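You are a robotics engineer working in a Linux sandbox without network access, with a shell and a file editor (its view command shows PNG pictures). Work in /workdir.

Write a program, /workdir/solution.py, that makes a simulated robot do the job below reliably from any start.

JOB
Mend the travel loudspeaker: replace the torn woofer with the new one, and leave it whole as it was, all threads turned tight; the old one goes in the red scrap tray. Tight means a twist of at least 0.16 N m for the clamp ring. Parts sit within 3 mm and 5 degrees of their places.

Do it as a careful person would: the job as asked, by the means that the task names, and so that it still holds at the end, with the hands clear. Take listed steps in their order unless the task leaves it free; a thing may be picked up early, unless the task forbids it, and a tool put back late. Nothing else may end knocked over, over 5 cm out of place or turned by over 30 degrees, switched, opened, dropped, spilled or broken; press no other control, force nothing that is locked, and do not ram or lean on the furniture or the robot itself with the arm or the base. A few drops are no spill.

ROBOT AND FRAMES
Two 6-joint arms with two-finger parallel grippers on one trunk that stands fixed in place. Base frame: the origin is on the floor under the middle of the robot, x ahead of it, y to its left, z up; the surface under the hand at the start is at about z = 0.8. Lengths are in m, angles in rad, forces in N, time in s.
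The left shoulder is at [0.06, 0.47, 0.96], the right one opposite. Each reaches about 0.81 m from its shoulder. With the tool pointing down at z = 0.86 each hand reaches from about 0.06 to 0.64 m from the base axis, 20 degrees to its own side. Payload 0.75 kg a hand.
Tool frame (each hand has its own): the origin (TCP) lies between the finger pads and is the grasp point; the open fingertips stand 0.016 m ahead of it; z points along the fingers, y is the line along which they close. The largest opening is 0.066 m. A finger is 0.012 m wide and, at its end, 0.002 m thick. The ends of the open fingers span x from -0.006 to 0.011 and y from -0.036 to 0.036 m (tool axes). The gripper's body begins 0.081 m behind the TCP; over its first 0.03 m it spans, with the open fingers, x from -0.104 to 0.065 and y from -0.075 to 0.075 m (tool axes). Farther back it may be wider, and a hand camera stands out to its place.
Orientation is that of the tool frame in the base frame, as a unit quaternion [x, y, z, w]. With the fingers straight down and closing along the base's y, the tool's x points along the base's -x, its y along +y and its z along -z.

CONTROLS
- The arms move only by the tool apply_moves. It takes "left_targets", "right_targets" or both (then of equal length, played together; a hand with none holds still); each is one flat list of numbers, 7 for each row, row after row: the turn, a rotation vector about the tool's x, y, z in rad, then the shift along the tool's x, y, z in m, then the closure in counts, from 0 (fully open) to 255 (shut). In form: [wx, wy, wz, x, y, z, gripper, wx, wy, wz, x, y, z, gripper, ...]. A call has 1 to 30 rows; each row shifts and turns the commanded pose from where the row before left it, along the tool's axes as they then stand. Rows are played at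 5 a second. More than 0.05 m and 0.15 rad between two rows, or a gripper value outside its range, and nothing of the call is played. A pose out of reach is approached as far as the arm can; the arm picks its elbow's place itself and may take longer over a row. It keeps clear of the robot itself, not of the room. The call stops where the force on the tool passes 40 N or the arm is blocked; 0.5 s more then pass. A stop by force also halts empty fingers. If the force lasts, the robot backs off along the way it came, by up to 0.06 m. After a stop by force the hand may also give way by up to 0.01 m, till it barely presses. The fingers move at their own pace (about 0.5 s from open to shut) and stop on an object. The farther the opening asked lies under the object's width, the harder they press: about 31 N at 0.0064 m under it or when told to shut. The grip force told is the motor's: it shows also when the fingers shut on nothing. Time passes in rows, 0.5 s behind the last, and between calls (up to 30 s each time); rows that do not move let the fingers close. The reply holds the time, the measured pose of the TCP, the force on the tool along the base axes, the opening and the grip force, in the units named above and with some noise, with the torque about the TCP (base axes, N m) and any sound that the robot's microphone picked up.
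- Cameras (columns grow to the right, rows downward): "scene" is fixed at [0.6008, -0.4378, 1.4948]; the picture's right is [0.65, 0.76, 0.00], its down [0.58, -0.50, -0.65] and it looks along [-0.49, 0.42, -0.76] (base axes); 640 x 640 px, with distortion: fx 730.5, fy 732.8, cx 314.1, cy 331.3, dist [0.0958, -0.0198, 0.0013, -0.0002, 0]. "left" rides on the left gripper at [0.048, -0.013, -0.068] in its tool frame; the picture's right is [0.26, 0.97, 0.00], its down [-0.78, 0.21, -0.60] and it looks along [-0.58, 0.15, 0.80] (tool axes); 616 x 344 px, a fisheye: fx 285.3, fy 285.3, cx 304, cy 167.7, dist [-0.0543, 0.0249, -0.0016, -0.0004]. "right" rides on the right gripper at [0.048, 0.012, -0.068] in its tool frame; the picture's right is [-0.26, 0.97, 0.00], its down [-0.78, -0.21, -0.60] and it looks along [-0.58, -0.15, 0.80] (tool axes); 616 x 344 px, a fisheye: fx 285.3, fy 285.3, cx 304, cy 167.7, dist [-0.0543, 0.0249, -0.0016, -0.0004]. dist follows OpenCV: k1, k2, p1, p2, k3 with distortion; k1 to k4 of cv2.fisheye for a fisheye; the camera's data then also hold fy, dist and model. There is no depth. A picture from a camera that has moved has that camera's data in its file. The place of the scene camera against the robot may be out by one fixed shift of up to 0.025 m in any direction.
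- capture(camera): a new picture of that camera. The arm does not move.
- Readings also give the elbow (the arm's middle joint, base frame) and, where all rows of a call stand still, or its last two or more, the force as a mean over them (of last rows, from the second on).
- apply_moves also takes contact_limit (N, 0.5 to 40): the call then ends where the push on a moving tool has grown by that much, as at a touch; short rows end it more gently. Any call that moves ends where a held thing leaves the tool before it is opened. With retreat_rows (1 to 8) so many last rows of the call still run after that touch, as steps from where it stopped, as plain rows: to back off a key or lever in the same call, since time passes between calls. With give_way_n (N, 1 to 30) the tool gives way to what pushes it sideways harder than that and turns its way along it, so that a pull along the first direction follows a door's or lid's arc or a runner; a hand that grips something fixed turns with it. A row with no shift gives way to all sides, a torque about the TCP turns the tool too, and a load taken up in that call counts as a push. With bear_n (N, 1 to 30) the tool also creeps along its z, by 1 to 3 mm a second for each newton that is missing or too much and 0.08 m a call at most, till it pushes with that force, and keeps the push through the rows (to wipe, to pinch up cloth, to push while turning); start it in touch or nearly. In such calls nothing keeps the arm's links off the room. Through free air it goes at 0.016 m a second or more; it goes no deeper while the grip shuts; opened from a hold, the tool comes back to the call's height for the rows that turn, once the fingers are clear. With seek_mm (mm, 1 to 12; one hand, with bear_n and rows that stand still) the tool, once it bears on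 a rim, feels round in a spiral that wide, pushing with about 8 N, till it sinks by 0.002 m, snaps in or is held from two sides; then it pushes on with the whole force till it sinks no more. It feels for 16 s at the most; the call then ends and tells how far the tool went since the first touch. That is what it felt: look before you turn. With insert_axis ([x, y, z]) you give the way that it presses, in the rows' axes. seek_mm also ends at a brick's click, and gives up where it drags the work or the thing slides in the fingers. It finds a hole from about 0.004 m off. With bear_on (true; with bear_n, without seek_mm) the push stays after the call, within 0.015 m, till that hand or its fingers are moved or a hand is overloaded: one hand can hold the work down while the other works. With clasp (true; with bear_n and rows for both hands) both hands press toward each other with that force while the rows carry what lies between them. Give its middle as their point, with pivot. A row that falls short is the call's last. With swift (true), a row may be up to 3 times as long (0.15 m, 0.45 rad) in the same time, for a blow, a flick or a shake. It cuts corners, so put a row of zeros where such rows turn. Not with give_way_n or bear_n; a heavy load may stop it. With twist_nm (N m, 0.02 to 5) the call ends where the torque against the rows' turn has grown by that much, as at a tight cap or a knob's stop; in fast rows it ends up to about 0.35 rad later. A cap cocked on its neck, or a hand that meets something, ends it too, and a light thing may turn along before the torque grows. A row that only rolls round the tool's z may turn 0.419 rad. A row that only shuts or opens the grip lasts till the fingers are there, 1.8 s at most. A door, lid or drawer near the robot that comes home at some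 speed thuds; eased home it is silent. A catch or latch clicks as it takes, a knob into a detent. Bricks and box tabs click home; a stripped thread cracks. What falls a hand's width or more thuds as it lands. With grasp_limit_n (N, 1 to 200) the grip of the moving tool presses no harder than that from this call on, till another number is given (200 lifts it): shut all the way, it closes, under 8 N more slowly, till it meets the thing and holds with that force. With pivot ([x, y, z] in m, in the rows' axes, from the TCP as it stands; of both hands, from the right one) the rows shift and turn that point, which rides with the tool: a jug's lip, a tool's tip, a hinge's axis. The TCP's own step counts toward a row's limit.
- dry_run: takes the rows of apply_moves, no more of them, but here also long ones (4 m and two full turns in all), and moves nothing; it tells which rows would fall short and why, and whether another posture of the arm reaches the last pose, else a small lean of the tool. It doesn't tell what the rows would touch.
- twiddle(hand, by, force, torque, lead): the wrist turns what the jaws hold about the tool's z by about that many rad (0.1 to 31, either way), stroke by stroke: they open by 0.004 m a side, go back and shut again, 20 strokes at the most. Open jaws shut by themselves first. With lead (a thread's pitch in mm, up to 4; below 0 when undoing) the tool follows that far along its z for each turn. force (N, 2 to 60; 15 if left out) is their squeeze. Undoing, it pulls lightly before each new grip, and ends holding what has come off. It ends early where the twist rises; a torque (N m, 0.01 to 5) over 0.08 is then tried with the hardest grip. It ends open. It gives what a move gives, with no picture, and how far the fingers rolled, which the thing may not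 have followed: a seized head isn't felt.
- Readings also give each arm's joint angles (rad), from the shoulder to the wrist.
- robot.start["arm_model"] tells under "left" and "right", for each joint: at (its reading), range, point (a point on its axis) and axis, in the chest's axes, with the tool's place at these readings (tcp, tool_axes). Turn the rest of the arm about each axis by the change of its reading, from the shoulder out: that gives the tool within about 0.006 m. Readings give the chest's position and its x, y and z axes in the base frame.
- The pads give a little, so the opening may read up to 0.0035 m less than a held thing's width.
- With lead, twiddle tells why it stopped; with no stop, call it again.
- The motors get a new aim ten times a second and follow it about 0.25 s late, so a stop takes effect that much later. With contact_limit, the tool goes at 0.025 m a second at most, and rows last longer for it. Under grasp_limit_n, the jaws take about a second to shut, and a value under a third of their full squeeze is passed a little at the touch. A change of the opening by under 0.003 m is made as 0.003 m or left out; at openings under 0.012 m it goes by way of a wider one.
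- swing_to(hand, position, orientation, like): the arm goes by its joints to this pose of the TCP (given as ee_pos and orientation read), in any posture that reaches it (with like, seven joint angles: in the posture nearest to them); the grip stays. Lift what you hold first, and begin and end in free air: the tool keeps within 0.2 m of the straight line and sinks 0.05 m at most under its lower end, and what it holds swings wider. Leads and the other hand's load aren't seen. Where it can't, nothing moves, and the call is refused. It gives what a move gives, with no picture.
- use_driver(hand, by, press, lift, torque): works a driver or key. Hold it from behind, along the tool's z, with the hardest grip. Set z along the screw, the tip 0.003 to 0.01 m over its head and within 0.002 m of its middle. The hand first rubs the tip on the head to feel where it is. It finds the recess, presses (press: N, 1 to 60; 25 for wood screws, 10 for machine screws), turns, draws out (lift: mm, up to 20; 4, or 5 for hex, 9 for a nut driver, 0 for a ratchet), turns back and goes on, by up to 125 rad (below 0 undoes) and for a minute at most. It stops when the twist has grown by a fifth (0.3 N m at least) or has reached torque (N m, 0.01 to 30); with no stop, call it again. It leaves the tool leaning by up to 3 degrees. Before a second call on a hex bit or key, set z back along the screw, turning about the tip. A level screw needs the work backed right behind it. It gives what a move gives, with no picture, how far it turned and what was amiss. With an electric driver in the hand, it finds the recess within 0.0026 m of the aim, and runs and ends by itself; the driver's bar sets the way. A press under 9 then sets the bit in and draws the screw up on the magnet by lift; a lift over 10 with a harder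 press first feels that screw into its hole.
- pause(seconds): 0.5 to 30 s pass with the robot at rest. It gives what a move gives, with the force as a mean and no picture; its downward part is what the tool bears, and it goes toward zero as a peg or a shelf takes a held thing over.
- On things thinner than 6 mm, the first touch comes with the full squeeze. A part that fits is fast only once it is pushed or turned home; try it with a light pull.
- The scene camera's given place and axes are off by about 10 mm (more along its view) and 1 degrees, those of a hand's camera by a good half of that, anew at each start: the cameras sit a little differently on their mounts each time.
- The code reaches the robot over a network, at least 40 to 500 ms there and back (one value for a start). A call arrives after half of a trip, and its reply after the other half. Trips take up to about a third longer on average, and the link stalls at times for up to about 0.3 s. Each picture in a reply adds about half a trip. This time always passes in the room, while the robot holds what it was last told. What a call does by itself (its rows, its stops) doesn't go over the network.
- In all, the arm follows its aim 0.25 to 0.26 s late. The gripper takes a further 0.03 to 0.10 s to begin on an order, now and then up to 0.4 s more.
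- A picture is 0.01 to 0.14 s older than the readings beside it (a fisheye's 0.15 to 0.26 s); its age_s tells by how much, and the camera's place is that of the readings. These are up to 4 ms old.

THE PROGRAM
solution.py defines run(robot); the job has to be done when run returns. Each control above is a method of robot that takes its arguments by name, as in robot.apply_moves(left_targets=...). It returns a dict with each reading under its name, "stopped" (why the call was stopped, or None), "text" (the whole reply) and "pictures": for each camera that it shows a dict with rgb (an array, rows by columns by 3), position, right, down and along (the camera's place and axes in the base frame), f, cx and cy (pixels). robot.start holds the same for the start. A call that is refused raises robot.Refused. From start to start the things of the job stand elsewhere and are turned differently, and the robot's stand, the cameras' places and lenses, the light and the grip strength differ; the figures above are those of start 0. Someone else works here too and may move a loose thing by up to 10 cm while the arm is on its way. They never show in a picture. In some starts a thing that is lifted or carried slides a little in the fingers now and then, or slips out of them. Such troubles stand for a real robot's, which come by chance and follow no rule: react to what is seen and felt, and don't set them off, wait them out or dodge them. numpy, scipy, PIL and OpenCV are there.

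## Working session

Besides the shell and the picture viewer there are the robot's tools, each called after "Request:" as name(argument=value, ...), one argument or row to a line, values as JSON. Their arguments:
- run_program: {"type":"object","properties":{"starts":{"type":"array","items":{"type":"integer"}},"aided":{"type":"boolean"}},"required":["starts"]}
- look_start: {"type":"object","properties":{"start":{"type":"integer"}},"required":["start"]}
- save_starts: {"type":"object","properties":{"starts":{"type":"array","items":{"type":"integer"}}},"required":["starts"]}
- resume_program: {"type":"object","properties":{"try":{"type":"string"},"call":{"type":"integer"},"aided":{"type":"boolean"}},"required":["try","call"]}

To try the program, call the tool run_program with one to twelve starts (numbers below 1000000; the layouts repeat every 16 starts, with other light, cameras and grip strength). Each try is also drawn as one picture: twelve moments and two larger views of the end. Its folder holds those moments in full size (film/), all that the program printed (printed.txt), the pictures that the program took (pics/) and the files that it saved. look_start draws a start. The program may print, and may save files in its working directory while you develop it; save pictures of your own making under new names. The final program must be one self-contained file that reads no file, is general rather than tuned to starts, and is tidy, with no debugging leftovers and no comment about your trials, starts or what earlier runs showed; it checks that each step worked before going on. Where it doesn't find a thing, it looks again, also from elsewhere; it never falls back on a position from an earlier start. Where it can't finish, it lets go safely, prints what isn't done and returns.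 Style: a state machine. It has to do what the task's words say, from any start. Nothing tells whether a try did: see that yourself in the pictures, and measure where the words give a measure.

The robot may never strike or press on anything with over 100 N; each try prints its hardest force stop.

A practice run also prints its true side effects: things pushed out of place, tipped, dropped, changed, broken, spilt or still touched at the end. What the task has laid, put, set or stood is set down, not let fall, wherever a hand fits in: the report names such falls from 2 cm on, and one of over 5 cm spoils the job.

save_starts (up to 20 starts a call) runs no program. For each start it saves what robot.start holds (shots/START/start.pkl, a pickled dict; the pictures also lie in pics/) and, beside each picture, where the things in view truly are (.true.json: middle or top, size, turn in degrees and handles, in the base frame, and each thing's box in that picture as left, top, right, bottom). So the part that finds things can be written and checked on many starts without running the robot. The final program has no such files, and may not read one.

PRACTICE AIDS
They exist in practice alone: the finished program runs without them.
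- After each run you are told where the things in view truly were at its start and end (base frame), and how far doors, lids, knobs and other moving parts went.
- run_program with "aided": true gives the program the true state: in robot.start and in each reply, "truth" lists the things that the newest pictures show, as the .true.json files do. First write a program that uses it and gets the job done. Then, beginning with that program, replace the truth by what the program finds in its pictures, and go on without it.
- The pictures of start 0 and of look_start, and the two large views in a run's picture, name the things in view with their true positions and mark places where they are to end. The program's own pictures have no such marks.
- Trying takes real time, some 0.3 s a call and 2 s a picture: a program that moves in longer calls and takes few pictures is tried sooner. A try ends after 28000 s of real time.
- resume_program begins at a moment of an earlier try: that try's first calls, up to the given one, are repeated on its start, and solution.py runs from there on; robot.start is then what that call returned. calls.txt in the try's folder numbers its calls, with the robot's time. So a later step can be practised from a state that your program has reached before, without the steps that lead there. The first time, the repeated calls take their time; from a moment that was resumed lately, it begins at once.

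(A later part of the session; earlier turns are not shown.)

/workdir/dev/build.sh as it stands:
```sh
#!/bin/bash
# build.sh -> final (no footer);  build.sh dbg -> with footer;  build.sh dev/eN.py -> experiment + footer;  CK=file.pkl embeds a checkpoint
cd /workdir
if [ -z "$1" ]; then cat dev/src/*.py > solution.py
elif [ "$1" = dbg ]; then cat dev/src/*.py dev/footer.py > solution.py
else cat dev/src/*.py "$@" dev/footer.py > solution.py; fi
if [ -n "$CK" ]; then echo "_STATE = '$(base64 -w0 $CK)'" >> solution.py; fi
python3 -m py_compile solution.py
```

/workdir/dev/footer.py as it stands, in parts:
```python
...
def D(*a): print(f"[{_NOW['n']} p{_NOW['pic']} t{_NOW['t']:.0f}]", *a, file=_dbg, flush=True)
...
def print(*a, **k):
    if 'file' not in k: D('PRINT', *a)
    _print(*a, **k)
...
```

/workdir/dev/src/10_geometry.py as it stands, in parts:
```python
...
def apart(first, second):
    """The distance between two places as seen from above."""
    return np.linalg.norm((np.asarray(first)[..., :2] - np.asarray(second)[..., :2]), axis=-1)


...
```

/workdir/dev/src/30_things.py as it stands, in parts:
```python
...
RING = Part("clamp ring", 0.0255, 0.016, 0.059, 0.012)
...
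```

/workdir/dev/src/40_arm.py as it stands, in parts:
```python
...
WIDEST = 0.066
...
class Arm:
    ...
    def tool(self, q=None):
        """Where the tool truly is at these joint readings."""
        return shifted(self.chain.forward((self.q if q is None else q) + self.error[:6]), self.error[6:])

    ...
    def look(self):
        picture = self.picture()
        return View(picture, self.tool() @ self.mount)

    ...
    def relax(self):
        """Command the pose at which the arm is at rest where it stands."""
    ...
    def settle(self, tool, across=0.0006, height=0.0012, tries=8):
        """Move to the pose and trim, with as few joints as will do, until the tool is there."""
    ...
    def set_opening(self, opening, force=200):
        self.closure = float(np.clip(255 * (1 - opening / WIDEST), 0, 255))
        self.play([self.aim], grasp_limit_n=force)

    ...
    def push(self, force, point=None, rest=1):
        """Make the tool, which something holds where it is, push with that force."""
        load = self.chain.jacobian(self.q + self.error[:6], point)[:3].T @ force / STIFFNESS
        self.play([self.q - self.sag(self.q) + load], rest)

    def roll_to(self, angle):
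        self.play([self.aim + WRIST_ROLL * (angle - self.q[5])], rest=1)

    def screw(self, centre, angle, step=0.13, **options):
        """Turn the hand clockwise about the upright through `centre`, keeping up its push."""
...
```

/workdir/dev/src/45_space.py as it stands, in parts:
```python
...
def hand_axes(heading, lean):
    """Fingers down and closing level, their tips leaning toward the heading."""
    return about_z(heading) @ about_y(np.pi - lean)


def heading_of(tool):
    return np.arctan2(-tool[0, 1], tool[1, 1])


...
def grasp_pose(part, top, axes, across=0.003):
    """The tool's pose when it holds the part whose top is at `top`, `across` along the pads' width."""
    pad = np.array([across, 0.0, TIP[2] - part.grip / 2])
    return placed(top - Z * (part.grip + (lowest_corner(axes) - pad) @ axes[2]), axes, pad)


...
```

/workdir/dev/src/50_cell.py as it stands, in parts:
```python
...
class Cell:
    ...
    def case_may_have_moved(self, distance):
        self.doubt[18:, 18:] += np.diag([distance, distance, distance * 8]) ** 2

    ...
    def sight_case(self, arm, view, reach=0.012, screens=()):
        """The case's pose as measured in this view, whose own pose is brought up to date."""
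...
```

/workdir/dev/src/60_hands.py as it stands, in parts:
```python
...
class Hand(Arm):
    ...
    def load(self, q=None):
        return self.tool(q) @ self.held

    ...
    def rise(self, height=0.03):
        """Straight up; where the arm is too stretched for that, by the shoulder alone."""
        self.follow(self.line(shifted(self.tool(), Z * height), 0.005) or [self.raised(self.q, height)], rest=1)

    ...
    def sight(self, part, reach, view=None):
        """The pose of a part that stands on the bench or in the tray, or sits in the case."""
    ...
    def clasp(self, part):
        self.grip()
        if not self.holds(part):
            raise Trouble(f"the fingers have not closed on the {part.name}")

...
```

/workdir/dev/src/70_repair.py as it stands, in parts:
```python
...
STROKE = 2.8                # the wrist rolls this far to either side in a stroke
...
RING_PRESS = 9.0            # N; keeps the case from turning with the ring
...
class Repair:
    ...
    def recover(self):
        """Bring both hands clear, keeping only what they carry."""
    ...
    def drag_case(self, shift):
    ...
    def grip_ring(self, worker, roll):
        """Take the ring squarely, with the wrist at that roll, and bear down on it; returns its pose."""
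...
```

```bash
cd /workdir; cat dev/src/70_repair*
```

```text
# ---------------------------------------------------------------- planning

UPRIGHT_REACH = 0.568       # from the shoulder, with the fingers straight down
LEANING_REACH = 0.71
LABEL_SPOTS = [np.array([x, 0.004, CASE_TOP]) for x in (0.043, 0.053)]


def plan_move(cell, part, source, targets):
    """The easiest stance for taking the part from which it can be brought to one of the targets, or None."""
    plans = []
    for hand in cell.hands:
        for lean in LEANS:
            for take in hand.grasps(part, source, [lean])[:5]:
                give = hand.placing(part, inverse(take.tool) @ source, targets, take.q)
                if give:
                    take.cost += give.cost
                    plans.append(take)
    return easiest(plans)


def plan_pull(cell):
    """Stances for one hand round the grille and the other on the label, and the spot on the label."""
    plans = []
    grille = Solid(GRILLE, cell.case, (0, 0), GRILLE.radius, TABLE + GRILLE.seat)
    for puller in cell.hands:
        grips = puller.grasps(GRILLE, cell.seat(GRILLE), FULL_LEANS)
        for spot in LABEL_SPOTS:
            holds = puller.other.presses(apply(cell.case, spot), FULL_LEANS, cell.solids([SPEAKER]) + [grille])
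            for grip in grips if holds else ():
                gaps = ball_gap(grip.balls, np.array([hold.balls for hold in holds]))
                costs = [0.5 * hold.cost for hold in holds] + 60 * np.maximum(0.022 - gaps, 0) + 20 * spot[0]
                if gaps[costs.argmin()] > 0.012:
                    plans.append((grip.cost + costs.min(), grip, holds[costs.argmin()], spot))
    return min(plans, key=lambda plan: plan[0])[1:] if plans else None


def overreach(cell, places):
    """By how much the arms would fall short of their work, were the case's axis at each of these places."""
    short = np.min([hand.stretch(places) for hand in cell.hands], axis=0) - UPRIGHT_REACH
    if cell.grille_seated():
        label = places + cell.case[:3, :3] @ LABEL_SPOTS[0]
        both = [np.maximum(hand.stretch(places), hand.other.stretch(label)) for hand in cell.hands]
        short = np.maximum(short, np.min(both, axis=0) - LEANING_REACH)
    return short


def plan_slide(cell, spare):
    """The least shift of the case over bare bench that brings it within reach."""
    shifts = grid(span(0.1, MAP_STEP), span(0.1, MAP_STEP), [0.0])
    shifts = shifts[overreach(cell, cell.case[:3, 3] + shifts) < -spare]
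    rim = apply(cell.case, rounded_rim(*CASE_ENDS, CASE_HALF_WIDTH, CASE_CORNER)[0][::4])
    room = np.min([solid.distance(rim + shifts[:, None]) for solid in cell.solids([SPEAKER])], axis=(0, 2))
    return shifts[(np.linalg.norm(shifts, axis=1) + 5 * np.maximum(0.015 - room, 0)).argmin()]


# ---------------------------------------------------------------- the job

STROKE = 2.8                # the wrist rolls this far to either side in a stroke
RING_TURNS = 3.3            # the ring is free after so many turns
RING_PRESS = 9.0            # N; keeps the case from turning with the ring
RING_TWIST = 0.26           # N m
SWEEP = grid([0.3, 0.5], [-0.3, -0.1, 0.1, 0.3], [TABLE])


class State(Enum):
    SEARCH = "find a thing"
    CALIBRATE = "calibrate the arms"
    PUT_DOWN = "set down what a hand holds"
    SLIDE = "slide the speaker within reach"
    PULL_GRILLE = "pull the grille off"
    UNSCREW = "unscrew the clamp ring"
    SCRAP = "put the torn woofer in the scrap tray"
    INSERT = "put the new woofer in"
    SEAT_RING = "set the clamp ring on its thread"
    TIGHTEN = "turn the clamp ring tight"
    FIT_GRILLE = "set the grille on"
    PRESS_GRILLE = "press the grille home"
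    SLIDE_BACK = "slide the speaker back"
    CHECK = "check the work"
    DONE = "done"


class Repair:
    """The state machine. Each state does one step and checks it; the next state follows from where the things are."""

    def __init__(self, robot):
        self.robot = robot
        self.cell = Cell(robot)
        self.hands = self.cell.hands
        self.done = set()
        self.home = None
        self.spare = 0.0
        self.turned = 0.0

    def next_state(self):
        cell, where = self.cell, self.cell.where
        torn_in = where[TORN] is Place.CASE
        rules = [(State.PUT_DOWN, any(hand.part for hand in self.hands)),
                 (State.SEARCH, where[SPEAKER] is Place.UNKNOWN),
                 (State.CALIBRATE, State.CALIBRATE not in self.done),
                 (State.SEARCH, Place.UNKNOWN in where.values()),
                 (State.SLIDE, State.PRESS_GRILLE not in self.done and cell.case is not None
                  and overreach(cell, cell.case[:3, 3]) > 0.008 - self.spare),
                 (State.PULL_GRILLE, torn_in and where[GRILLE] is Place.CASE),
                 (State.UNSCREW, torn_in and where[RING] is Place.CASE),
                 (State.SCRAP, where[TORN] is not Place.TRAY),
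                 (State.INSERT, State.INSERT not in self.done),
                 (State.SEAT_RING, State.SEAT_RING not in self.done),
                 (State.TIGHTEN, State.TIGHTEN not in self.done),
                 (State.FIT_GRILLE, State.FIT_GRILLE not in self.done),
                 (State.PRESS_GRILLE, State.PRESS_GRILLE not in self.done),
                 (State.SLIDE_BACK, self.home is not None and apart(self.home[:3, 3], cell.case[:3, 3]) > 0.03),
                 (State.CHECK, State.CHECK not in self.done)]
        return next((state for state, due in rules if due), State.DONE)

    def run(self):
        visits = Counter()
        for hand in self.hands:
            hand.relax()
        while (state := self.next_state()) is not State.DONE:
            visits[state] += 1
            if visits[state] > 10:
                print(f"Not finished: could not {state.value}.")
                return
            self.step(state)
        print("The loudspeaker is mended.")

    def step(self, state):
        try:
            getattr(self, state.name.lower())()
        except (Trouble, self.robot.Refused) as trouble:
            print(f"{state.value}: {trouble}")
            self.recover()

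    def recover(self):
        """Bring both hands clear, keeping only what they carry."""
        for hand in self.hands:
            try:
                hand.relax()
                if hand.part and not hand.holds(hand.part):
                    part = hand.part
                    hand.let_go()
                    self.cell.where[part] = Place.UNKNOWN
                elif not hand.part and hand.opening > 0.01:
                    hand.set_opening(WIDEST)
                if lift_needed(hand.balls(hand.q), self.cell.solids(), TABLE + 0.02, 0.008):
                    hand.rise()
                if not hand.part:
                    hand.set_opening(WIDEST)
            except (Trouble, self.robot.Refused) as trouble:
                print(f"while drawing back: {trouble}")
        self.cell.case_may_have_moved(0.01)

    def nearest(self, point):
        return min(self.hands, key=lambda hand: hand.stretch(point))

    # ------------------------------------------------ finding things

    def search_views(self, part):
        last = self.cell.frame_of(part)
        if last is None:
            yield self.cell.scene()
        elif self.nearest(last[:3, 3]).go_to_view(last[:3, 3], 0.24):
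            yield self.nearest(last[:3, 3]).look()
        for hand in self.hands:
            hand.park()
        yield self.cell.scene()
        for point in SWEEP:
            if self.nearest(point).go_to_view(point, 0.28):
                yield self.nearest(point).look()

    def search(self):
        part = next(part for part, place in self.cell.where.items() if place is Place.UNKNOWN)
        for view in self.search_views(part):
            found = [find_case(view)] if part is SPEAKER else spot_part(view, part, TABLE + part.height)
            for seen in filter(None, found):
                self.cell.note(part, seen.frame)
                return
        raise Trouble(f"the {part.name} is nowhere to be seen")

    def calibrate(self):
        """Each hand finds its camera's place from its fingers, and its reading errors from views of the case."""
        cell = self.cell
        for hand in self.hands:
            pictures, postures = [self.robot.start["pictures"][hand.name]], []
            for distance in (0.22, 0.19, 0.17, 0.2, 0.24, 0.18):
                if not hand.go_to_view(apply(cell.case, CASE_MIDDLE + Z * CASE_TOP), distance, postures):
                    break
                postures.append(hand.q.copy())
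                pictures.append(hand.picture())
                mount = find_mount(pictures, hand.stated_mount, hand.opening)
                if mount is not None:
                    hand.mount = mount
                    view = View(pictures[-1], hand.tool() @ hand.mount)
                    cell.sight_case(hand, view, 0.02 if hand.sightings else 0.045)
                    cell.map_bench(view)
                    cell.notice(view)
                if hand.sightings >= 3:
                    break
        if not all(hand.sightings for hand in self.hands):
            raise Trouble("a hand has not seen both its fingers and the case")
        self.home = cell.case
        self.done.add(State.CALIBRATE)

    # ------------------------------------------------ moving things

    def put_down(self):
        for hand in self.hands:
            if hand.part:
                hand.other.park()
                hand.put_down([hand])

    def fetch(self, part, targets):
        """Pick the part up for these targets; where no hand reaches both ends, it is handed over by way of the bench."""
        cell = self.cell
        stance = plan_move(cell, part, cell.frame_of(part), targets)
        if stance is None:
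            stance = easiest(grasp for hand in self.hands for grasp in hand.grasps(part, cell.frame_of(part), LEANS))
            if stance is None:
                raise Trouble(f"the {part.name} is out of reach")
            stance.hand.pick(part, stance)
            stance.hand.put_down(self.hands, lambda spot: plan_move(cell, part, spot, targets))
            return self.fetch(part, targets)
        stance.hand.pick(part, stance)
        return stance.hand

    def aim_at_case(self, hand, targets, height):
        """Bring the held part that much over its seat, by sight; returns the seat's pose."""
        yaw = yaw_of(hand.bring_over(targets, height + 0.008))
        seat = self.cell.seat(hand.part)
        for reach in (0.03, 0.012):
            known, seat = seat, hand.sight_case(reach)[0] @ pose(Z * hand.part.seat)
            if apart(known[:3, 3], seat[:3, 3]) > reach:
                raise Trouble("the speaker has moved")
            seat = flat_pose(*seat[:3, 3], yaw)
            hand.settle(hand.holding_at(seat, height), 0.001, 0.002, tries=4)
        return seat

    def drag_case(self, shift):
        cell, part = self.cell, self.cell.outermost()
        stance = easiest(grasp for hand in self.hands for grasp in hand.grasps(part, cell.frame_of(part), LEANS)
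                         if posture_ok(hand.joints_for(shifted(grasp.tool, shift))))
        if stance is None:
            raise Trouble("no hand can slide the speaker")
        hand, goal = stance.hand, cell.case[:3, 3] + shift
        hand.other.park()
        hand.reach_for(part, stance)
        hand.clasp(part)
        held = inverse(hand.tool()) @ cell.case
        try:
            hand.move(shifted(hand.tool(), (goal - cell.case[:3, 3]) * (1 + 0.003 / np.linalg.norm(shift))), 0.005, rest=1)
        finally:
            cell.note(SPEAKER, hand.tool() @ held)
        hand.release()
        hand.rise()
        hand.sight_case()

    def slide(self):
        self.drag_case(plan_slide(self.cell, self.spare))

    def slide_back(self):
        shift = self.home[:3, 3] - self.cell.case[:3, 3]
        self.drag_case(shift)

    # ------------------------------------------------ taking the speaker apart

    def pull_grille(self):
        cell = self.cell
        plan = plan_pull(cell)
        if plan is None:
            self.spare += 0.015
            raise Trouble("the hands can't both reach the speaker")
        grip, hold, spot = plan
        puller, holder = grip.hand, hold.hand
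        puller.park()
        known, axes = cell.case, hold.tool[:3, :3]
        holder.hover(hold.tool, 0.04)
        case, _ = holder.sight_case(0.03)
        if apart(case[:3, 3], known[:3, 3]) > 0.01:
            raise Trouble("the speaker has moved")
        holder.set_opening(0.0)
        holder.touch(placed(apply(case, spot), axes, lowest_corner(axes)))
        holder.push(-Z * 22)
        frame = puller.reach_for(GRILLE, grip)
        puller.clasp(GRILLE)
        start, puller.heard = puller.tool(), ""
        for force in range(8, 36, 4):
            puller.push(Z * force, frame[:3, 3])
            if "pop" in puller.heard or puller.tool()[2, 3] > start[2, 3] + 0.012:
                break
        if "pop" not in puller.heard:
            raise Trouble("the grille has not come off")
        puller.take_up(GRILLE, inverse(start) @ frame)
        puller.move(shifted(start, Z * 0.032), 0.005, rest=1)
        holder.rise()
        holder.park()
        holder.set_opening(WIDEST)
        puller.sight_case()
        puller.put_down([puller, self.nearest(cell.case[:3, 3])])

    def grip_ring(self, worker, roll):
        """Take the ring squarely, with the wrist at that roll, and bear down on it; returns its pose."""
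        if worker.holds(RING):
            worker.release()
            worker.roll_to(roll)
        else:
            worker.other.park()
            for height, reach in ((RING.grip + 0.022, 0.03), (RING.grip + 0.008, 0.012)):
                q = worker.joints_for(shifted(grasp_pose(RING, self.cell.seat(RING)[:3, 3], hand_axes(0, 0), 0.0), Z * height))
                worker.travel(None if q is None else np.r_[q[:5], roll])
                known = self.cell.case
                if apart(worker.sight_case(reach)[0][:3, 3], known[:3, 3]) > reach:
                    raise Trouble("the speaker has moved")
        self.cell.case_may_have_moved(0.003)
        ring = worker.sight(RING, 0.015)
        worker.settle(grasp_pose(RING, ring[:3, 3], hand_axes(heading_of(worker.tool()), 0), 0.0))
        worker.clasp(RING)
        worker.push(-Z * RING_PRESS)
        return worker.sight(RING, 0.012)

    def unscrew(self):
        cell = self.cell
        worker = self.nearest(cell.case[:3, 3])
        while self.turned < 2 * np.pi * (RING_TURNS + 2):
            ring = self.grip_ring(worker, STROKE)
            stroke = np.clip(2 * np.pi * RING_TURNS - self.turned, 2.2, 2 * STROKE)
            if self.turned < 0.3:
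                before = yaw_of(cell.case)
                worker.screw(ring[:3, 3], -0.45, 0.04)
                cell.case_may_have_moved(0.03)
                case, _ = worker.sight_case(0.03)
                self.turned += 0.45 + wrap(before - yaw_of(case))
                stroke -= 0.45
                if self.turned < 0.3:
                    raise Trouble("the case turns with the ring")
            worker.screw(ring[:3, 3], -stroke)
            self.turned += stroke
            if self.turned > 2 * np.pi * RING_TURNS - 0.1 and self.lift_ring(worker):
                worker.put_down([worker])
                return
        raise Trouble("the ring does not come free")

    def lift_ring(self, worker):
        """Lift the ring off its thread; if the case comes along, set it back."""
        ring, start = worker.sight(RING, 0.012), worker.tool()
        worker.move(shifted(start, Z * 0.012), 0.002, rest=1)
        ring = worker.tool() @ inverse(start) @ ring
        seen = self.cell.measure_case(worker.look(), 0.012, [(ring, RING.radius + 0.002, -RING.height, 0.0)])
        if not seen or (inverse(seen.frame) @ ring)[2, 3] < RING.seat + THREAD_LENGTH + 0.004:
            worker.move(start, 0.002, rest=1)
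            return False
        worker.take_up(RING, inverse(worker.tool()) @ ring)
        worker.rise(0.018)
        worker.sight_case()
        return True

    def scrap(self):
        cell = self.cell
        floor = pose(Z * (TRAY_FLOOR + TORN.height - TRAY.height))
        hand = self.fetch(TORN, turns_of(cell.frames[TRAY] @ floor))
        for _ in range(3):
            known = cell.frames[TRAY]
            yaw = yaw_of(hand.bring_over(turns_of(known @ floor), 0.035))
            view = hand.look()
            hand.check_load(view)
            tray = hand.sight(TRAY, 0.03, view)
            if apart(tray[:3, 3], known[:3, 3]) < 0.015:
                hand.lower(flat_pose(*(tray @ floor)[:3, 3], yaw))
                hand.let_go()
                hand.rise()
                hand.sight(TORN, 0.015)
                return
        raise Trouble("the tray keeps moving")

    # ------------------------------------------------ putting it together

    def check_seat(self, hand, part, low, high, offset, tilt):
        """Measure the part against the case: its height over its seat and its offset (m), and its tilt (degrees)."""
        case, view = hand.sight_case()
        seat = case @ pose(Z * part.seat)
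        seen = see_part(view, part, shifted(seat, Z * (low + high) / 2), 0.01, 0.003, 5)
        if not seen:
            self.cell.lose(part)
        miss = inverse(seat) @ seen.frame
        if not (low < miss[2, 3] < high and np.hypot(*miss[:2, 3]) < offset and tilt_of(miss) < np.radians(tilt)):
            raise Trouble(f"the {part.name} does not sit right")

    def insert(self):
        targets = turns_of(self.cell.seat(NEW))
        hand = self.fetch(NEW, targets)
        hand.lower(self.aim_at_case(hand, targets, 0.023))
        hand.let_go()
        self.cell.where[NEW] = Place.CASE
        hand.rise(0.015)
        self.check_seat(hand, NEW, -0.003, 0.0025, 0.003, 7)
        self.done.add(State.INSERT)

    def seat_ring(self):
        """The ring is let go just over the neck, so that it finds the start of the thread by itself."""
        targets = turns_of(self.cell.seat(RING))
        hand = self.fetch(RING, targets)
        seat = self.aim_at_case(hand, targets, THREAD_LENGTH + 0.02)
        hand.settle(hand.holding_at(seat, THREAD_LENGTH + 0.009), 0.0007, 0.0015, tries=5)
        hand.set_opening(WIDEST)
        hand.part, self.cell.where[RING] = None, Place.CASE
        hand.rise(0.008)
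        self.cell.case_may_have_moved(0.003)
        self.check_seat(hand, RING, -0.001, THREAD_LENGTH + 0.002, 0.002, 5)
        self.done.add(State.SEAT_RING)

    def tighten(self):
        worker = self.nearest(self.cell.case[:3, 3])
        for _ in range(6):
            ring = self.grip_ring(worker, -STROKE)
            if worker.screw(ring[:3, 3], 2 * STROKE, twist_nm=0.12) and self.try_twist(worker):
                worker.release()
                worker.rise(0.02)
                self.check_seat(worker, RING, -0.002, 0.0018, 0.002, 5)
                self.done.add(State.TIGHTEN)
                return
        self.done.discard(State.SEAT_RING)
        raise Trouble("the ring has not taken the thread")

    def try_twist(self, worker):
        """Turn the ring on in small steps; tells whether it takes the full twist."""
        ring = self.grip_ring(worker, 0.0)
        rest = worker.torque[2]
        for _ in range(14):
            worker.screw(ring[:3, 3], 0.02)
            if worker.torque[2] - rest > RING_TWIST:
                return True
        return False

    def fit_grille(self):
        targets = turns_of(self.cell.seat(GRILLE), 6)
        hand = self.fetch(GRILLE, targets)
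        hand.lower(self.aim_at_case(hand, targets, 0.025) @ pose(Z * 0.004))
        hand.let_go()
        self.cell.where[GRILLE] = Place.CASE
        hand.rise()
        self.check_seat(hand, GRILLE, -0.002, 0.012, 0.003, 8)
        self.done.add(State.FIT_GRILLE)

    def press_grille(self):
        cell = self.cell
        top = cell.seat(GRILLE)[:3, 3]
        stance = easiest(press for hand in self.hands for press in hand.presses(top, LEANS, cell.solids([SPEAKER])))
        if stance is None:
            raise Trouble("the grille is out of reach")
        hand, axes = stance.hand, stance.tool[:3, :3]
        hand.other.park()
        hand.hover(stance.tool, 0.03)
        top = hand.sight(GRILLE, 0.03)[:3, 3]
        hand.set_opening(0.0)
        hand.touch(placed(top, axes, TIP))
        hand.heard = ""
        for force in range(12, 40, 4):
            hand.push(-Z * force, top)
            if "click" in hand.heard:
                break
        hand.rise()
        hand.set_opening(WIDEST)
        self.check_seat(hand, GRILLE, -0.0012, 0.0012, 0.002, 3)
        self.done.add(State.PRESS_GRILLE)

    def check(self):
        for hand in self.hands:
            hand.park()
        self.done.add(State.CHECK)


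def run(robot):
    Repair(robot).run()
```

```bash
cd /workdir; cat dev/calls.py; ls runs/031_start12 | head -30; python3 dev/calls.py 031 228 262
```

```text
# calls.py RUN from to [arm]: compact per-call readings
import sys,pickle,glob,numpy as np
np.set_printoptions(precision=1,suppress=True,linewidth=220)
d=glob.glob(f'/workdir/runs/{sys.argv[1]}*')[0]; LOG,V=pickle.load(open(d+'/log.pkl','rb'))
first=int(open(d+'/dbg.txt').readline().split()[0][1:]); off=first if first>2 else 0
a,b=int(sys.argv[2]),int(sys.argv[3]); last={}
for i,(m,k,r) in enumerate(LOG,1+off):
    if not a<=i<=b: continue
    if m=='capture':
        T={t['name']:t for t in r.get('truth') or [] if 'centre' in t}
        s=' | '.join(f"{n.split()[-1 if 'woofer' not in n else 0][:5]} {np.round(np.array(T[n]['centre'])*1e3).astype(int)} y{T[n]['yaw']:.0f} t{T[n]['tilt']}" for n in ('travel loudspeaker','round grille','clamp ring','torn woofer','new woofer') if n in T and (last.get(n)!=(T[n]['centre'],T[n]['yaw'])))
        for n in T: last[n]=(T[n]['centre'],T[n]['yaw'])
        print(i,'look',k['camera'][0],' '.join(s.split())); continue
    arm=sys.argv[4] if len(sys.argv)>4 else k.get('hand') or ('left' if 'left_targets' in k else 'right')
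    rows=np.reshape(k.get(arm+'_targets',[]),(-1,7))
    o={x:y for x,y in k.items() if x in('twist_nm','grasp_limit_n')}
    s=f"{i} {m[:5]} {arm[0]} n{len(rows)} t{r['t']:.0f} p{np.array(r[arm+'_ee_pos'])*1e3} q5 {r[arm+'_joint angles'][6]:.2f} F{np.round(r[arm+'_force']).astype(int)} Tz{r[arm+'_ft_torque'][2]:.2f} w{r[arm+'_grip_width']*1e3:.1f} {o or ''} {(r['stopped'] or '')[:60]} {r.get('heard') or ''}"
    print(' '.join(s.split()))
calls.txt
ck_0002_SEARCH.pkl
ck_0003_CALIBRATE.pkl
ck_0017_PULL_GRILLE.pkl
ck_0056_UNSCREW.pkl
ck_0134_SCRAP.pkl
ck_0157_INSERT.pkl
ck_0189_SEAT_RING.pkl
ck_0220_TIGHTEN.pkl
ck_0256_TIGHTEN.pkl
ck_0264_TIGHTEN.pkl
ck_0328_FIT_GRILLE.pkl
ck_0351_PRESS_GRILLE.pkl
ck_0377_SEARCH.pkl
ck_0384_PRESS_GRILLE.pkl
ck_0392_SEARCH.pkl
ck_0400_PRESS_GRILLE.pkl
ck_0416_PRESS_GRILLE.pkl
ck_0431_PRESS_GRILLE.pkl
ck_0446_PRESS_GRILLE.pkl
ck_0462_PRESS_GRILLE.pkl
ck_0479_PRESS_GRILLE.pkl
ck_0495_PRESS_GRILLE.pkl
ck_0511_PRESS_GRILLE.pkl
dbg.txt
film
film.png
log.pkl
pics
printed.txt
228 apply l n2 t367 p[348.4 18.9 869.4] q5 2.80 F[ 2 -4 1] Tz0.01 w66.0
229 apply l n2 t368 p[347.8 20.1 869. ] q5 2.81 F[ 1 -2 0] Tz0.01 w66.0
230 apply l n2 t369 p[345.6 21.6 866.8] q5 2.81 F[ 2 -3 1] Tz0.03 w66.0
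231 apply l n2 t370 p[345.5 19.7 866.9] q5 2.80 F[-1 2 0] Tz0.02 w66.0
232 apply l n2 t371 p[347. 20.1 867.1] q5 2.80 F[0 0 0] Tz0.03 w66.0
233 apply l n2 t372 p[347.3 20.8 867.2] q5 2.80 F[-1 3 -1] Tz0.00 w66.0
234 apply l n1 t374 p[347.4 20.7 867.4] q5 2.80 F[1 0 0] Tz0.00 w49.8 {'grasp_limit_n': 4}
235 apply l n2 t375 p[347.4 20.7 867.4] q5 2.80 F[ 0 -1 0] Tz-0.01 w49.1 {'grasp_limit_n': 200}
236 apply l n2 t376 p[347.3 20.9 867.4] q5 2.80 F[-2 6 8] Tz0.02 w49.1
237 look l louds [349 -16 824] y-83 t0 | grill [452 120 810] y1 t0 | ring [345 14 856] y-1 t0 | torn [339 137 816] y-88 t0 | new [345 14 843] y163 t0
238 apply l n30 t383 p[347.7 19.4 866.5] q5 -1.02 F[-4 6 10] Tz0.06 w49.1 {'twist_nm': 0.12}
239 apply l n15 t387 p[347.4 20.5 865.4] q5 -2.79 F[ 1 -1 15] Tz0.00 w49.3 {'twist_nm': 0.12}
240 apply l n2 t388 p[346.7 20.3 866.2] q5 -2.78 F[-4 5 0] Tz-0.02 w49.1
241 apply l n1 t390 p[345.4 19.8 867. ] q5 -2.79 F[ 1 -2 1] Tz0.01 w66.0 {'grasp_limit_n': 200}
242 apply l n20 t394 p[347.7 17.5 871.4] q5 2.80 F[-1 3 0] Tz0.00 w66.0
243 look l louds [288 1 824] y-53 t0 | ring [270 26 854] y68 t0 | new [270 26 843] y151 t0
244 apply l n6 t397 p[272.1 30.5 863.3] q5 2.90 F[ 2 -5 0] Tz-0.04 w66.0
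245 apply l n2 t398 p[271. 32.3 863.4] q5 2.91 F[-2 2 0] Tz0.02 w66.0
246 apply l n2 t399 p[270.3 31.4 863.2] q5 2.90 F[ 1 -2 0] Tz0.00 w66.0
247 apply l n2 t400 p[272.2 32.1 863.1] q5 2.90 F[0 0 0] Tz0.00 w66.0
248 apply l n2 t401 p[272.5 33.1 862.8] q5 2.90 F[ 2 -3 1] Tz-0.02 w66.0
249 apply l n1 t406 p[271.4 34. 862. ] q5 2.91 F[ 2 -2 1] Tz0.01 w0.0 {'grasp_limit_n': 4}
250 apply l n2 t407 p[271.3 34.1 861.9] q5 2.91 F[ 1 -2 -1] Tz0.00 w0.0 {'grasp_limit_n': 200}
251 swing l n0 t408 p[271.3 34.5 861.9] q5 2.91 F[ 0 2 -2] Tz0.02 w0.0
252 apply l n9 t410 p[270.5 36.2 889.2] q5 2.91 F[ 0 0 -2] Tz0.04 w0.0
253 apply l n1 t411 p[270.7 36. 890.4] q5 2.91 F[-1 -1 -2] Tz0.00 w66.0 {'grasp_limit_n': 200}
254 swing r n0 t412 p[ 345.4 -469.4 1047.7] q5 0.43 F[ 0 0 -1] Tz-0.02 w65.5
255 apply r n1 t413 p[ 345.4 -469.4 1047.7] q5 0.43 F[0 0 0] Tz0.02 w65.5 {'grasp_limit_n': 200}
256 apply r n1 t414 p[ 345.4 -469.5 1047.8] q5 0.43 F[ 1 1 -1] Tz0.02 w65.5 {'grasp_limit_n': 200}
257 apply l n5 t416 p[271.1 31.9 897.6] q5 2.80 F[-2 2 0] Tz-0.03 w66.0
258 look l louds [246 29 823] y-39 t4 | ring [220 48 851] y79 t4 | new [220 48 840] y163 t4
259 swing l n0 t417 p[271.2 32. 897.5] q5 2.80 F[ 1 -1 0] Tz0.00 w66.0
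260 apply l n1 t418 p[271.3 32.1 897.4] q5 2.80 F[ 1 -3 1] Tz-0.03 w66.0 {'grasp_limit_n': 200}
261 apply l n1 t418 p[271.3 32.2 897.4] q5 2.80 F[ 0 -2 0] Tz-0.04 w66.0 {'grasp_limit_n': 200}
262 swing r n0 t419 p[ 345.5 -469.6 1048.3] q5 0.43 F[ 0 0 -1] Tz0.00 w65.5
```

```bash
cd /workdir; python3 - <<'E'
import pickle
LOG,V=pickle.load(open('runs/031_start12/log.pkl','rb'))
for t in LOG[236][2]['truth']: print(t)
print(LOG[240][2]['text'])
print(LOG[240][2].keys())
E
cat dev/e30.py; for r in 032 033; do python3 dev/calls.py $r 0 999 | cut -c1-170 | head -40; echo; done
```

```text
{'name': 'travel loudspeaker', 'centre': [0.349, -0.016, 0.824], 'size': [0.132, 0.062, 0.048], 'yaw': -83.0, 'tilt': 0, 'foot_top_z': [0.8, 0.848]}
{'name': 'new woofer', 'centre': [0.345, 0.014, 0.843], 'size': [0.04, 0.04, 0.025], 'yaw': 163.0, 'tilt': 0, 'foot_top_z': [0.831, 0.856]}
{'name': 'clamp ring', 'centre': [0.345, 0.014, 0.856], 'size': [0.051, 0.05, 0.016], 'yaw': -1.0, 'tilt': 0, 'foot_top_z': [0.848, 0.864]}
{'name': 'round grille', 'centre': [0.452, 0.12, 0.81], 'size': [0.058, 0.058, 0.021], 'yaw': 1.0, 'tilt': 0, 'foot_top_z': [0.8, 0.821]}
{'name': 'torn woofer', 'centre': [0.339, 0.137, 0.816], 'size': [0.04, 0.04, 0.025], 'yaw': -88.0, 'tilt': 0, 'foot_top_z': [0.804, 0.829]}
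{'name': 'red scrap tray', 'top': [0.342, 0.138, 0.804], 'size': [0.094, 0.094], 'yaw': -87.0}
{'name': 'scrap tray', 'centre': [0.342, 0.138, 0.812], 'size': [0.1, 0.1, 0.024], 'yaw': -87.0, 'tilt': 0, 'foot_top_z': [0.8, 0.824]}
{'name': 'index card', 'centre': [0.59, 0.165, 0.801], 'size': [0.127, 0.076, 0.002], 'yaw': 0.0, 'tilt': 0, 'foot_top_z': [0.799, 0.803]}
{'name': 'fault note', 'centre': [0.66, 0.02, 0.802], 'size': [0.05, 0.05, 0.0], 'yaw': -82.0, 'tilt': 0, 'foot_top_z': [0.802, 0.802]}
{'name': 'bottom cover', 'centre': [0.651, -0.1, 0.802], 'size': [0.362, 0.239, 0.003], 'yaw': -88.0, 'tilt': 0, 'foot_top_z': [0.8, 0.803]}
{'name': 'screw tray', 'centre': [0.6, -0.405, 0.804], 'size': [0.14, 0.1, 0.009], 'yaw': -90.0, 'tilt': 0, 'foot_top_z': [0.8, 0.809]}
{'name': 'rubber stamp', 'centre': [0.695, 0.135, 0.833], 'size': [0.056, 0.027, 0.066], 'yaw': -90.0, 'tilt': 0, 'foot_top_z': [0.8, 0.866]}
{'name': 'board screw', 'centre': [0.63, -0.363, 0.805], 'size': [0.005, 0.005, 0.005], 'yaw': -10.0, 'tilt': 180, 'foot_top_z': [0.803, 0.808]}
{'name': 'right-channel speaker', 'centre': [0.702, -0.392, 0.805], 'size': [0.188, 0.072, 0.011], 'yaw': -90.0, 'tilt': 0, 'foot_top_z': [0.8, 0.811]}
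{'name': 'ink pad', 'centre': [0.75, 0.195, 0.805], 'size': [0.084, 0.056, 0.011], 'yaw': -90.0, 'tilt': 0, 'foot_top_z': [0.8, 0.811]}
t: 389.8
left_ee_pos: [0.3454, 0.0198, 0.867]
left_orientation: [0.948, -0.318, -0.02, -0.015]
left_force: [0.7, -2.2, 0.9]
left_mean force: [0.59, -0.79, 0.84]
left_ft_torque: [0.1, 0.08, 0.01]
left_grip_width: 0.066
left_finger_force: 0.1
left_joint angles: [1.005, 0.766, 0.0, 1.037, 0.002, 1.388, -2.786]
left_elbow: [0.194, 0.2578, 1.1349]
right_ee_pos: [0.3455, -0.4695, 1.0471]
right_orientation: [0.209, 0.972, 0.022, 0.105]
right_force: [0.2, 0.2, 0.6]
right_mean force: [0.21, -0.02, 0.05]
right_ft_torque: [-0.03, 0.01, 0.03]
right_grip_width: 0.0655
right_finger_force: 0.0
right_joint angles: [0.003, -0.38, 0.0, 2.012, -0.002, 1.297, 0.426]
right_elbow: [0.004, -0.4701, 1.261]
left joints allow a turn about the tool's z of: [0.175, -5.76]
chest position: [0.0, -0.0001, 0.9602]
chest axes: [[1.0, 0.0, 0.0], [0.0, 1.0, 0.0], [0.0, 0.0, 1.0]]
dict_keys(['stopped', 'text', 't', 'left_ee_pos', 'left_orientation', 'left_force', 'left_mean force', 'left_ft_torque', 'left_grip_width', 'left_finger_force', 'left_joint angles', 'left_elbow', 'right_ee_pos', 'right_orientation', 'right_force', 'right_mean force', 'right_ft_torque', 'right_grip_width', 'right_finger_force', 'right_joint angles', 'right_elbow', "left joints allow a turn about the tool's z of", 'chest position', 'chest axes', 'truth', 'pictures'])
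def jitter(c, P, tag, n=5):
    out = []; W = []
    for i in range(n):
        v = P.look(); s = fit_outline(v, c.case, case_outline(), spread(0.004, 0.003, 1.0, 3)); T = _NOW['truth']
        out.append(gap(s.frame, c.case) * _U); w = T.get('new woofer' if c.where[NEW] is Place.CASE else 'torn woofer')
        W.append([*(np.array(w['centre']) * 1e3), w['yaw'], w['tilt'], T['travel loudspeaker']['centre'][2] * 1e3])
    out = np.array(out); W = np.array(W)
    D(tag, 'ptp', np.round(np.ptp(out, axis=0), 2).tolist(), 'z', round(out[:, 2].mean(), 1), 'woofer ptp', np.ptp(W, axis=0).round().astype(int).tolist(), W[-1, [2, 3, 5]].tolist(), 'F', P.force[2])
def soft_open(P):
    P.set_opening(0.0, force=4); P.set_opening(0.053); P.set_opening(WIDEST)
def experiment(r):
    c = r.cell; P = c.left
    for stroke in range(3):
        ring = r.grip_ring(P, -STROKE); jitter(c, P, 'pressed')
        P.screw(ring[:3, 3], STROKE, twist_nm=0.12); jitter(c, P, 'half')
        P.screw(ring[:3, 3], STROKE, twist_nm=0.12); jitter(c, P, 'end')
        P.push(-Z * 4); jitter(c, P, 'press4')
        P.push(0 * Z); jitter(c, P, 'unloaded')
        P.set_opening(0.0, force=12); jitter(c, P, 'grip12')
        P.set_opening(0.0, force=4); jitter(c, P, 'grip4')
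        P.set_opening(0.053); jitter(c, P, 'open'); D(TR())
        P.set_opening(WIDEST)

Traceback (most recent call last):
  File "/workdir/dev/calls.py", line 4, in <module>
    d=glob.glob(f'/workdir/runs/{sys.argv[1]}*')[0]; LOG,V=pickle.load(open(d+'/log.pkl','rb'))
                                                                       ~~~~^^^^^^^^^^^^^^^^^^^
FileNotFoundError: [Errno 2] No such file or directory: '/workdir/runs/032_start12/log.pkl'
Traceback (most recent call last):
  File "/workdir/dev/calls.py", line 4, in <module>
    d=glob.glob(f'/workdir/runs/{sys.argv[1]}*')[0]; LOG,V=pickle.load(open(d+'/log.pkl','rb'))
                                                                       ~~~~^^^^^^^^^^^^^^^^^^^
FileNotFoundError: [Errno 2] No such file or directory: '/workdir/runs/033_start12/log.pkl'
```

```bash
cd /workdir; cat > dev/e32.py <<'E'
def pos():
    T = _NOW['truth']
    return np.r_[np.array(T['clamp ring']['centre']) * 1e3, T['travel loudspeaker']['yaw'], T['new woofer']['yaw'], T['new woofer']['centre'][2] * 1e3, T['clamp ring']['yaw']]
def A(P): P.push(0 * Z); P.set_opening(WIDEST)
def B(P): P.set_opening(WIDEST)
def C(P): P.push(0 * Z); P.set_opening(0.0, force=4); P.set_opening(0.053); P.set_opening(WIDEST)
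def E(P): P.push(-Z * 4); P.set_opening(0.0, force=4); P.set_opening(0.053); P.set_opening(WIDEST)
def again(r, P, home):
    c = r.cell
    P.relax(); P.rise(0.04); c.case_may_have_moved(0.08); P.sight_case(0.08)
    if apart(c.case[:3, 3], home[:3, 3]) > 0.02: r.drag_case(home[:3, 3] - c.case[:3, 3])
    return r.grip_ring(P, 0.0)
def experiment(r):
    c = r.cell; P = c.left; home = c.case
    ring = r.grip_ring(P, -STROKE); P.screw(ring[:3, 3], STROKE)
    for i in range(32):
        v = 'ABCE'[i % 4]
        try:
            a0 = pos()
            P.screw(ring[:3, 3], -0.5); P.screw(ring[:3, 3], 0.5); P.look(); a = pos(); f = P.force[2]
            globals()[v](P); P.look(); b = pos()
            D('CYC', v, 'turning', (a - a0).round().astype(int), 'F', f, 'release', (b - a).round().astype(int))
            if np.hypot(*(b - a)[:2]) > 3.5: ring = again(r, P, home); continue
            ring = P.sight(RING, 0.015)
            P.settle(grasp_pose(RING, ring[:3, 3], hand_axes(heading_of(P.tool()), 0), 0.0), 0.001, 0.002, tries=4)
            P.clasp(RING); P.push(-Z * RING_PRESS); ring = P.sight(RING, 0.012); D('CYC   grip', (pos() - b).round().astype(int))
        except Trouble as t:
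            D('CYC trouble', t); r.recover(); ring = again(r, P, home)
E
CK=runs/031_start12/ck_0220_TIGHTEN.pkl dev/build.sh dev/e32.py
```

```text
(no output)
```

Request:
resume_program(
  try="031_start12",
  call=220,
  aided=true,
)

```text
start 12: the program ran to its end; ended at 936 s after 537 calls; force stops 0; side effects: ts ring is still touched; picture: runs/037_start12/film.png
truly, at the start (base frame, m): travel loudspeaker middle [0.349, -0.016, 0.824], turned -83.0 degrees; new woofer middle [0.248, 0.019, 0.812], turned 157.0 degrees; clamp ring middle [0.345, 0.015, 0.851], turned -83.0 degrees; round grille middle [0.345, 0.015, 0.852], turned -83.0 degrees; torn woofer middle [0.345, 0.015, 0.843], turned -83.0 degrees; red scrap tray top [0.34, 0.14, 0.804], turned -87.0 degrees; scrap tray middle [0.34, 0.14, 0.812], turned -87.0 degrees; index card middle [0.59, 0.165, 0.801], turned 0.0 degrees; rubber stamp middle [0.695, 0.135, 0.833], turned -90.0 degrees; fault note middle [0.66, 0.02, 0.802], turned -82.0 degrees; bottom cover middle [0.651, -0.1, 0.802], turned -88.0 degrees; ink pad middle [0.75, 0.195, 0.805], turned -90.0 degrees
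truly, at the end (base frame, m): travel loudspeaker middle [0.346, -0.018, 0.824], turned -68.0 degrees; new woofer middle [0.335, 0.011, 0.843], turned -179.0 degrees; clamp ring middle [0.335, 0.011, 0.855], turned -150.0 degrees; round grille middle [0.452, 0.12, 0.81], turned 1.0 degrees; torn woofer middle [0.339, 0.137, 0.816], turned -88.0 degrees; red scrap tray top [0.342, 0.138, 0.804], turned -87.0 degrees; scrap tray middle [0.342, 0.138, 0.812], turned -87.0 degrees; index card middle [0.59, 0.165, 0.801], turned 0.0 degrees; fault note middle [0.66, 0.02, 0.802], turned -82.0 degrees; bottom cover middle [0.651, -0.1, 0.802], turned -88.0 degrees; screw tray middle [0.6, -0.405, 0.804], turned -90.0 degrees; rubber stamp middle [0.695, 0.135, 0.833], turned -90.0 degrees; right-channel speaker middle [0.702, -0.392, 0.805], turned -90.0 degrees; laptop middle [0.663, -0.7, 0.813], turned -90.0 degrees
```

```bash
cd /workdir; grep -E "CYC|>>|PRINT" runs/037_start12/dbg.txt | cut -c1-170
```

```text
[245 p6 t389] CYC A turning [ 0  0  0  0  0  0 -1] F 11.1 release [0 0 0 0 0 0 0]
[255 p8 t399] CYC   grip [-1  1  0  1  0  0  0]
[260 p10 t405] CYC B turning [0 0 0 0 0 0 1] F 13.5 release [0 0 0 0 0 0 0]
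[270 p12 t415] CYC   grip [ 0 -1  0  0  1  1 -1]
[278 p14 t426] CYC C turning [ 0  0  0  0  0 -1  1] F 12.5 release [-1  1  0  0 -1  0  0]
[288 p16 t436] CYC   grip [-1  0  0  1  1  1  0]
[296 p18 t444] CYC E turning [ 0  0  0  0  0 -1  0] F 12.0 release [0 0 0 0 0 0 0]
[306 p20 t455] CYC   grip [-1  0  0  0  1  0  0]
[312 p22 t461] CYC A turning [0 0 0 0 0 1 0] F 10.5 release [ 0  0  0  0  0 -1  1]
[322 p24 t471] CYC   grip [0 0 0 0 0 0 0]
[327 p26 t476] CYC B turning [0 0 0 0 0 0 0] F 16.5 release [0 0 0 0 0 0 0]
[337 p28 t486] CYC   grip [ -2   0   0   1 -38   0   0]
[345 p30 t495] CYC C turning [0 0 0 0 0 0 0] F 13.5 release [0 0 0 0 0 0 1]
[355 p32 t505] CYC   grip [0 0 0 0 0 1 0]
[363 p34 t515] CYC E turning [0 0 0 0 0 0 0] F 8.7 release [ 0  0  0  0  0 -1  0]
[369 p36 t521] CYC   grip [0 0 0 0 0 0 0]
[375 p38 t529] CYC A turning [0 0 0 0 0 0 1] F 12.2 release [-1  0  0  0  0  0  0]
[385 p40 t539] CYC   grip [ 0 -1  0  0  1  0 -1]
[390 p42 t545] CYC B turning [0 0 0 0 0 0 1] F 13.4 release [0 0 0 0 0 0 0]
[398 p44 t553] CYC   grip [ -3   2   0   1 -12   0   0]
[403 p45 t560]   >> apply_moves ['stopped in row 1 (left hand): the held thing left the tool; the commanded pose is now the measured one']
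[404 p45 t561] CYC trouble the left arm was stopped: stopped in row 1 (left hand): the held thing left the tool; the commanded pose is now the measured one
[445 p55 t610] CYC E turning [0 0 0 0 0 0 1] F 9.1 release [0 0 0 0 0 0 0]
[452 p57 t617] CYC   grip [ 0 -1  0  1  0  0 -1]
[458 p59 t623] CYC A turning [0 0 0 0 0 0 1] F 12.6 release [0 1 0 0 0 0 0]
[467 p61 t632] CYC   grip [ 0 -1  0  0  1  0  0]
[472 p63 t637] CYC B turning [0 0 0 0 0 0 0] F 8.1 release [0 0 0 0 0 0 0]
[482 p65 t646] CYC   grip [ 0  1  0  0 -1  0  0]
[490 p67 t654] CYC C turning [0 0 0 0 0 0 1] F 9.8 release [0 0 0 0 0 0 0]
[498 p69 t662] CYC   grip [0 0 0 0 0 0 0]
[506 p71 t670] CYC E turning [0 0 0 0 0 0 0] F 7.7 release [0 0 0 0 0 0 0]
[513 p73 t677] CYC   grip [ 0  0  0 -1  0  0  0]
[519 p75 t683] CYC A turning [0 0 0 0 0 0 0] F 8.5 release [0 0 0 0 0 0 0]
[525 p77 t689] CYC   grip [0 0 0 1 0 0 0]
[530 p79 t694] CYC B turning [0 0 0 0 0 0 0] F 9.8 release [0 0 0 0 0 0 0]
[540 p81 t704] CYC   grip [-1  0  0  0  1  0  0]
[548 p83 t712] CYC C turning [0 0 0 0 0 0 1] F 14.0 release [ 2  1  0 -3 -8  0  1]
[558 p85 t722] CYC   grip [0 0 0 0 0 0 0]
[566 p87 t731] CYC E turning [0 0 0 0 0 0 0] F 11.9 release [0 0 0 0 0 0 0]
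[575 p89 t739] CYC   grip [0 0 0 1 1 0 0]
[581 p91 t746] CYC A turning [0 0 0 0 0 0 1] F 11.0 release [0 0 0 0 0 0 0]
[590 p93 t755] CYC   grip [-1  0  0  0  0  0 -1]
[595 p95 t760] CYC B turning [0 0 0 0 0 0 1] F 8.6 release [0 0 0 0 0 0 0]
[605 p97 t770] CYC   grip [-1  0  0  0  0  0  0]
[613 p99 t780] CYC C turning [0 0 0 0 0 0 0] F 9.4 release [1 0 0 0 0 0 0]
[620 p101 t787] CYC   grip [-1  0  0  0  0  0 -1]
[628 p103 t796] CYC E turning [0 0 0 0 0 0 1] F 10.0 release [0 0 0 0 0 0 0]
[635 p105 t804] CYC   grip [0 0 0 0 0 0 0]
[641 p107 t810] CYC A turning [0 0 0 0 0 0 0] F 8.2 release [0 0 0 0 0 0 0]
[650 p109 t819] CYC   grip [ 0 -1  0  1  0  0  0]
[655 p111 t825] CYC B turning [0 0 0 0 0 0 1] F 14.3 release [0 0 0 0 0 0 0]
[661 p113 t830] CYC   grip [ 0  1  0 -1 14  1  0]
[669 p115 t840] CYC C turning [ 0  0  0  0  0 -1  1] F 12.5 release [0 0 0 0 0 0 0]
[679 p117 t850] CYC   grip [-1  0  0  1  0  0  0]
[687 p119 t859] CYC E turning [1 0 0 0 0 0 0] F 11.0 release [0 0 0 0 0 0 0]
[697 p121 t870] CYC   grip [  -1    0    0    0 -360    1    0]
[703 p123 t876] CYC A turning [ 0  0  0  0  0 -1  0] F 10.2 release [  1   0   0   0 360   0   0]
[710 p125 t883] CYC   grip [  -1    0    0    0 -360    0    1]
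[715 p127 t889] CYC B turning [0 0 0 0 0 0 0] F 15.2 release [0 0 0 0 0 0 0]
[721 p129 t896] CYC   grip [0 0 0 0 0 0 0]
[729 p131 t905] CYC C turning [0 0 0 0 0 0 1] F 12.7 release [0 0 0 0 0 0 0]
[739 p133 t915] CYC   grip [-1 -1  0  0  1  1  0]
[747 p135 t925] CYC E turning [ 0  0  0  0  0 -1  1] F 11.0 release [0 0 0 1 0 0 0]
[757 p137 t936] CYC   grip [0 0 0 0 0 0 0]
```

```bash
cd /workdir; cat > dev/e33.py <<'E'
def pos():
    T = _NOW['truth']
    return np.r_[np.array(T['clamp ring']['centre']) * 1e3, T['travel loudspeaker']['yaw'], T['new woofer']['yaw'], T['new woofer']['centre'][2] * 1e3]
def dd(b, a):
    d = b - a; d[3:5] = (d[3:5] + 180) % 360 - 180
    return '.' if abs(d).max() < 1.5 else d.round().astype(int).tolist()
def A(P): P.push(0 * Z); P.set_opening(WIDEST)
def B(P): P.set_opening(WIDEST)
def E(P): P.push(-Z * 4); P.set_opening(0.053); P.set_opening(WIDEST)
def again(r, P, home, roll):
    c = r.cell
    P.relax(); P.rise(0.04); c.case_may_have_moved(0.08); P.sight_case(0.08)
    if apart(c.case[:3, 3], home[:3, 3]) > 0.02: r.drag_case(home[:3, 3] - c.case[:3, 3])
    return r.grip_ring(P, roll)
def experiment(r):
    c = r.cell; P = c.left; home = c.case
    ring = r.grip_ring(P, -STROKE); P.screw(ring[:3, 3], 0.6); P.set_opening(WIDEST); P.roll_to(STROKE); P.rise(0.01); ring = r.grip_ring(P, -STROKE)
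    signs = [1, 1, 1, -1, -1, -1] * 9 + [1]
    for i in range(54):
        v = 'ABE'[(i + i // 6) % 3]; sign = signs[i]; roll = -STROKE * signs[i + 1]
        try:
            a0 = pos()
            P.screw(ring[:3, 3], sign * 5.3); P.look(); a = pos(); f = P.force[2]; z = P.tool()[2, 3]
            globals()[v](P); P.look(); b = pos(); T = _NOW['truth']
            rel = round((T['clamp ring']['yaw'] - T['travel loudspeaker']['yaw']) % 360)
            s = f"CYC {v} {i % 6} rel {rel} F {f} dz {(P.tool()[2, 3] - z) * 1e3:.1f} turn {dd(a, a0)} release {dd(b, a)}"
            if np.hypot(*(b - a)[:2]) > 5: D(s); ring = again(r, P, home, roll); continue
            P.roll_to(roll)
            ring = P.sight(RING, 0.015); e = pos()
            P.settle(grasp_pose(RING, ring[:3, 3], hand_axes(heading_of(P.tool()), 0), 0.0), 0.001, 0.0015, tries=5)
            P.clasp(RING); P.push(-Z * RING_PRESS); ring = P.sight(RING, 0.012); D(s, 'back', dd(e, b), 'grip', dd(pos(), e))
        except Trouble as t:
            D('CYC trouble', t); r.recover(); ring = again(r, P, home, roll)
E
CK=runs/031_start12/ck_0220_TIGHTEN.pkl dev/build.sh dev/e33.py
```

```text
(no output)
```

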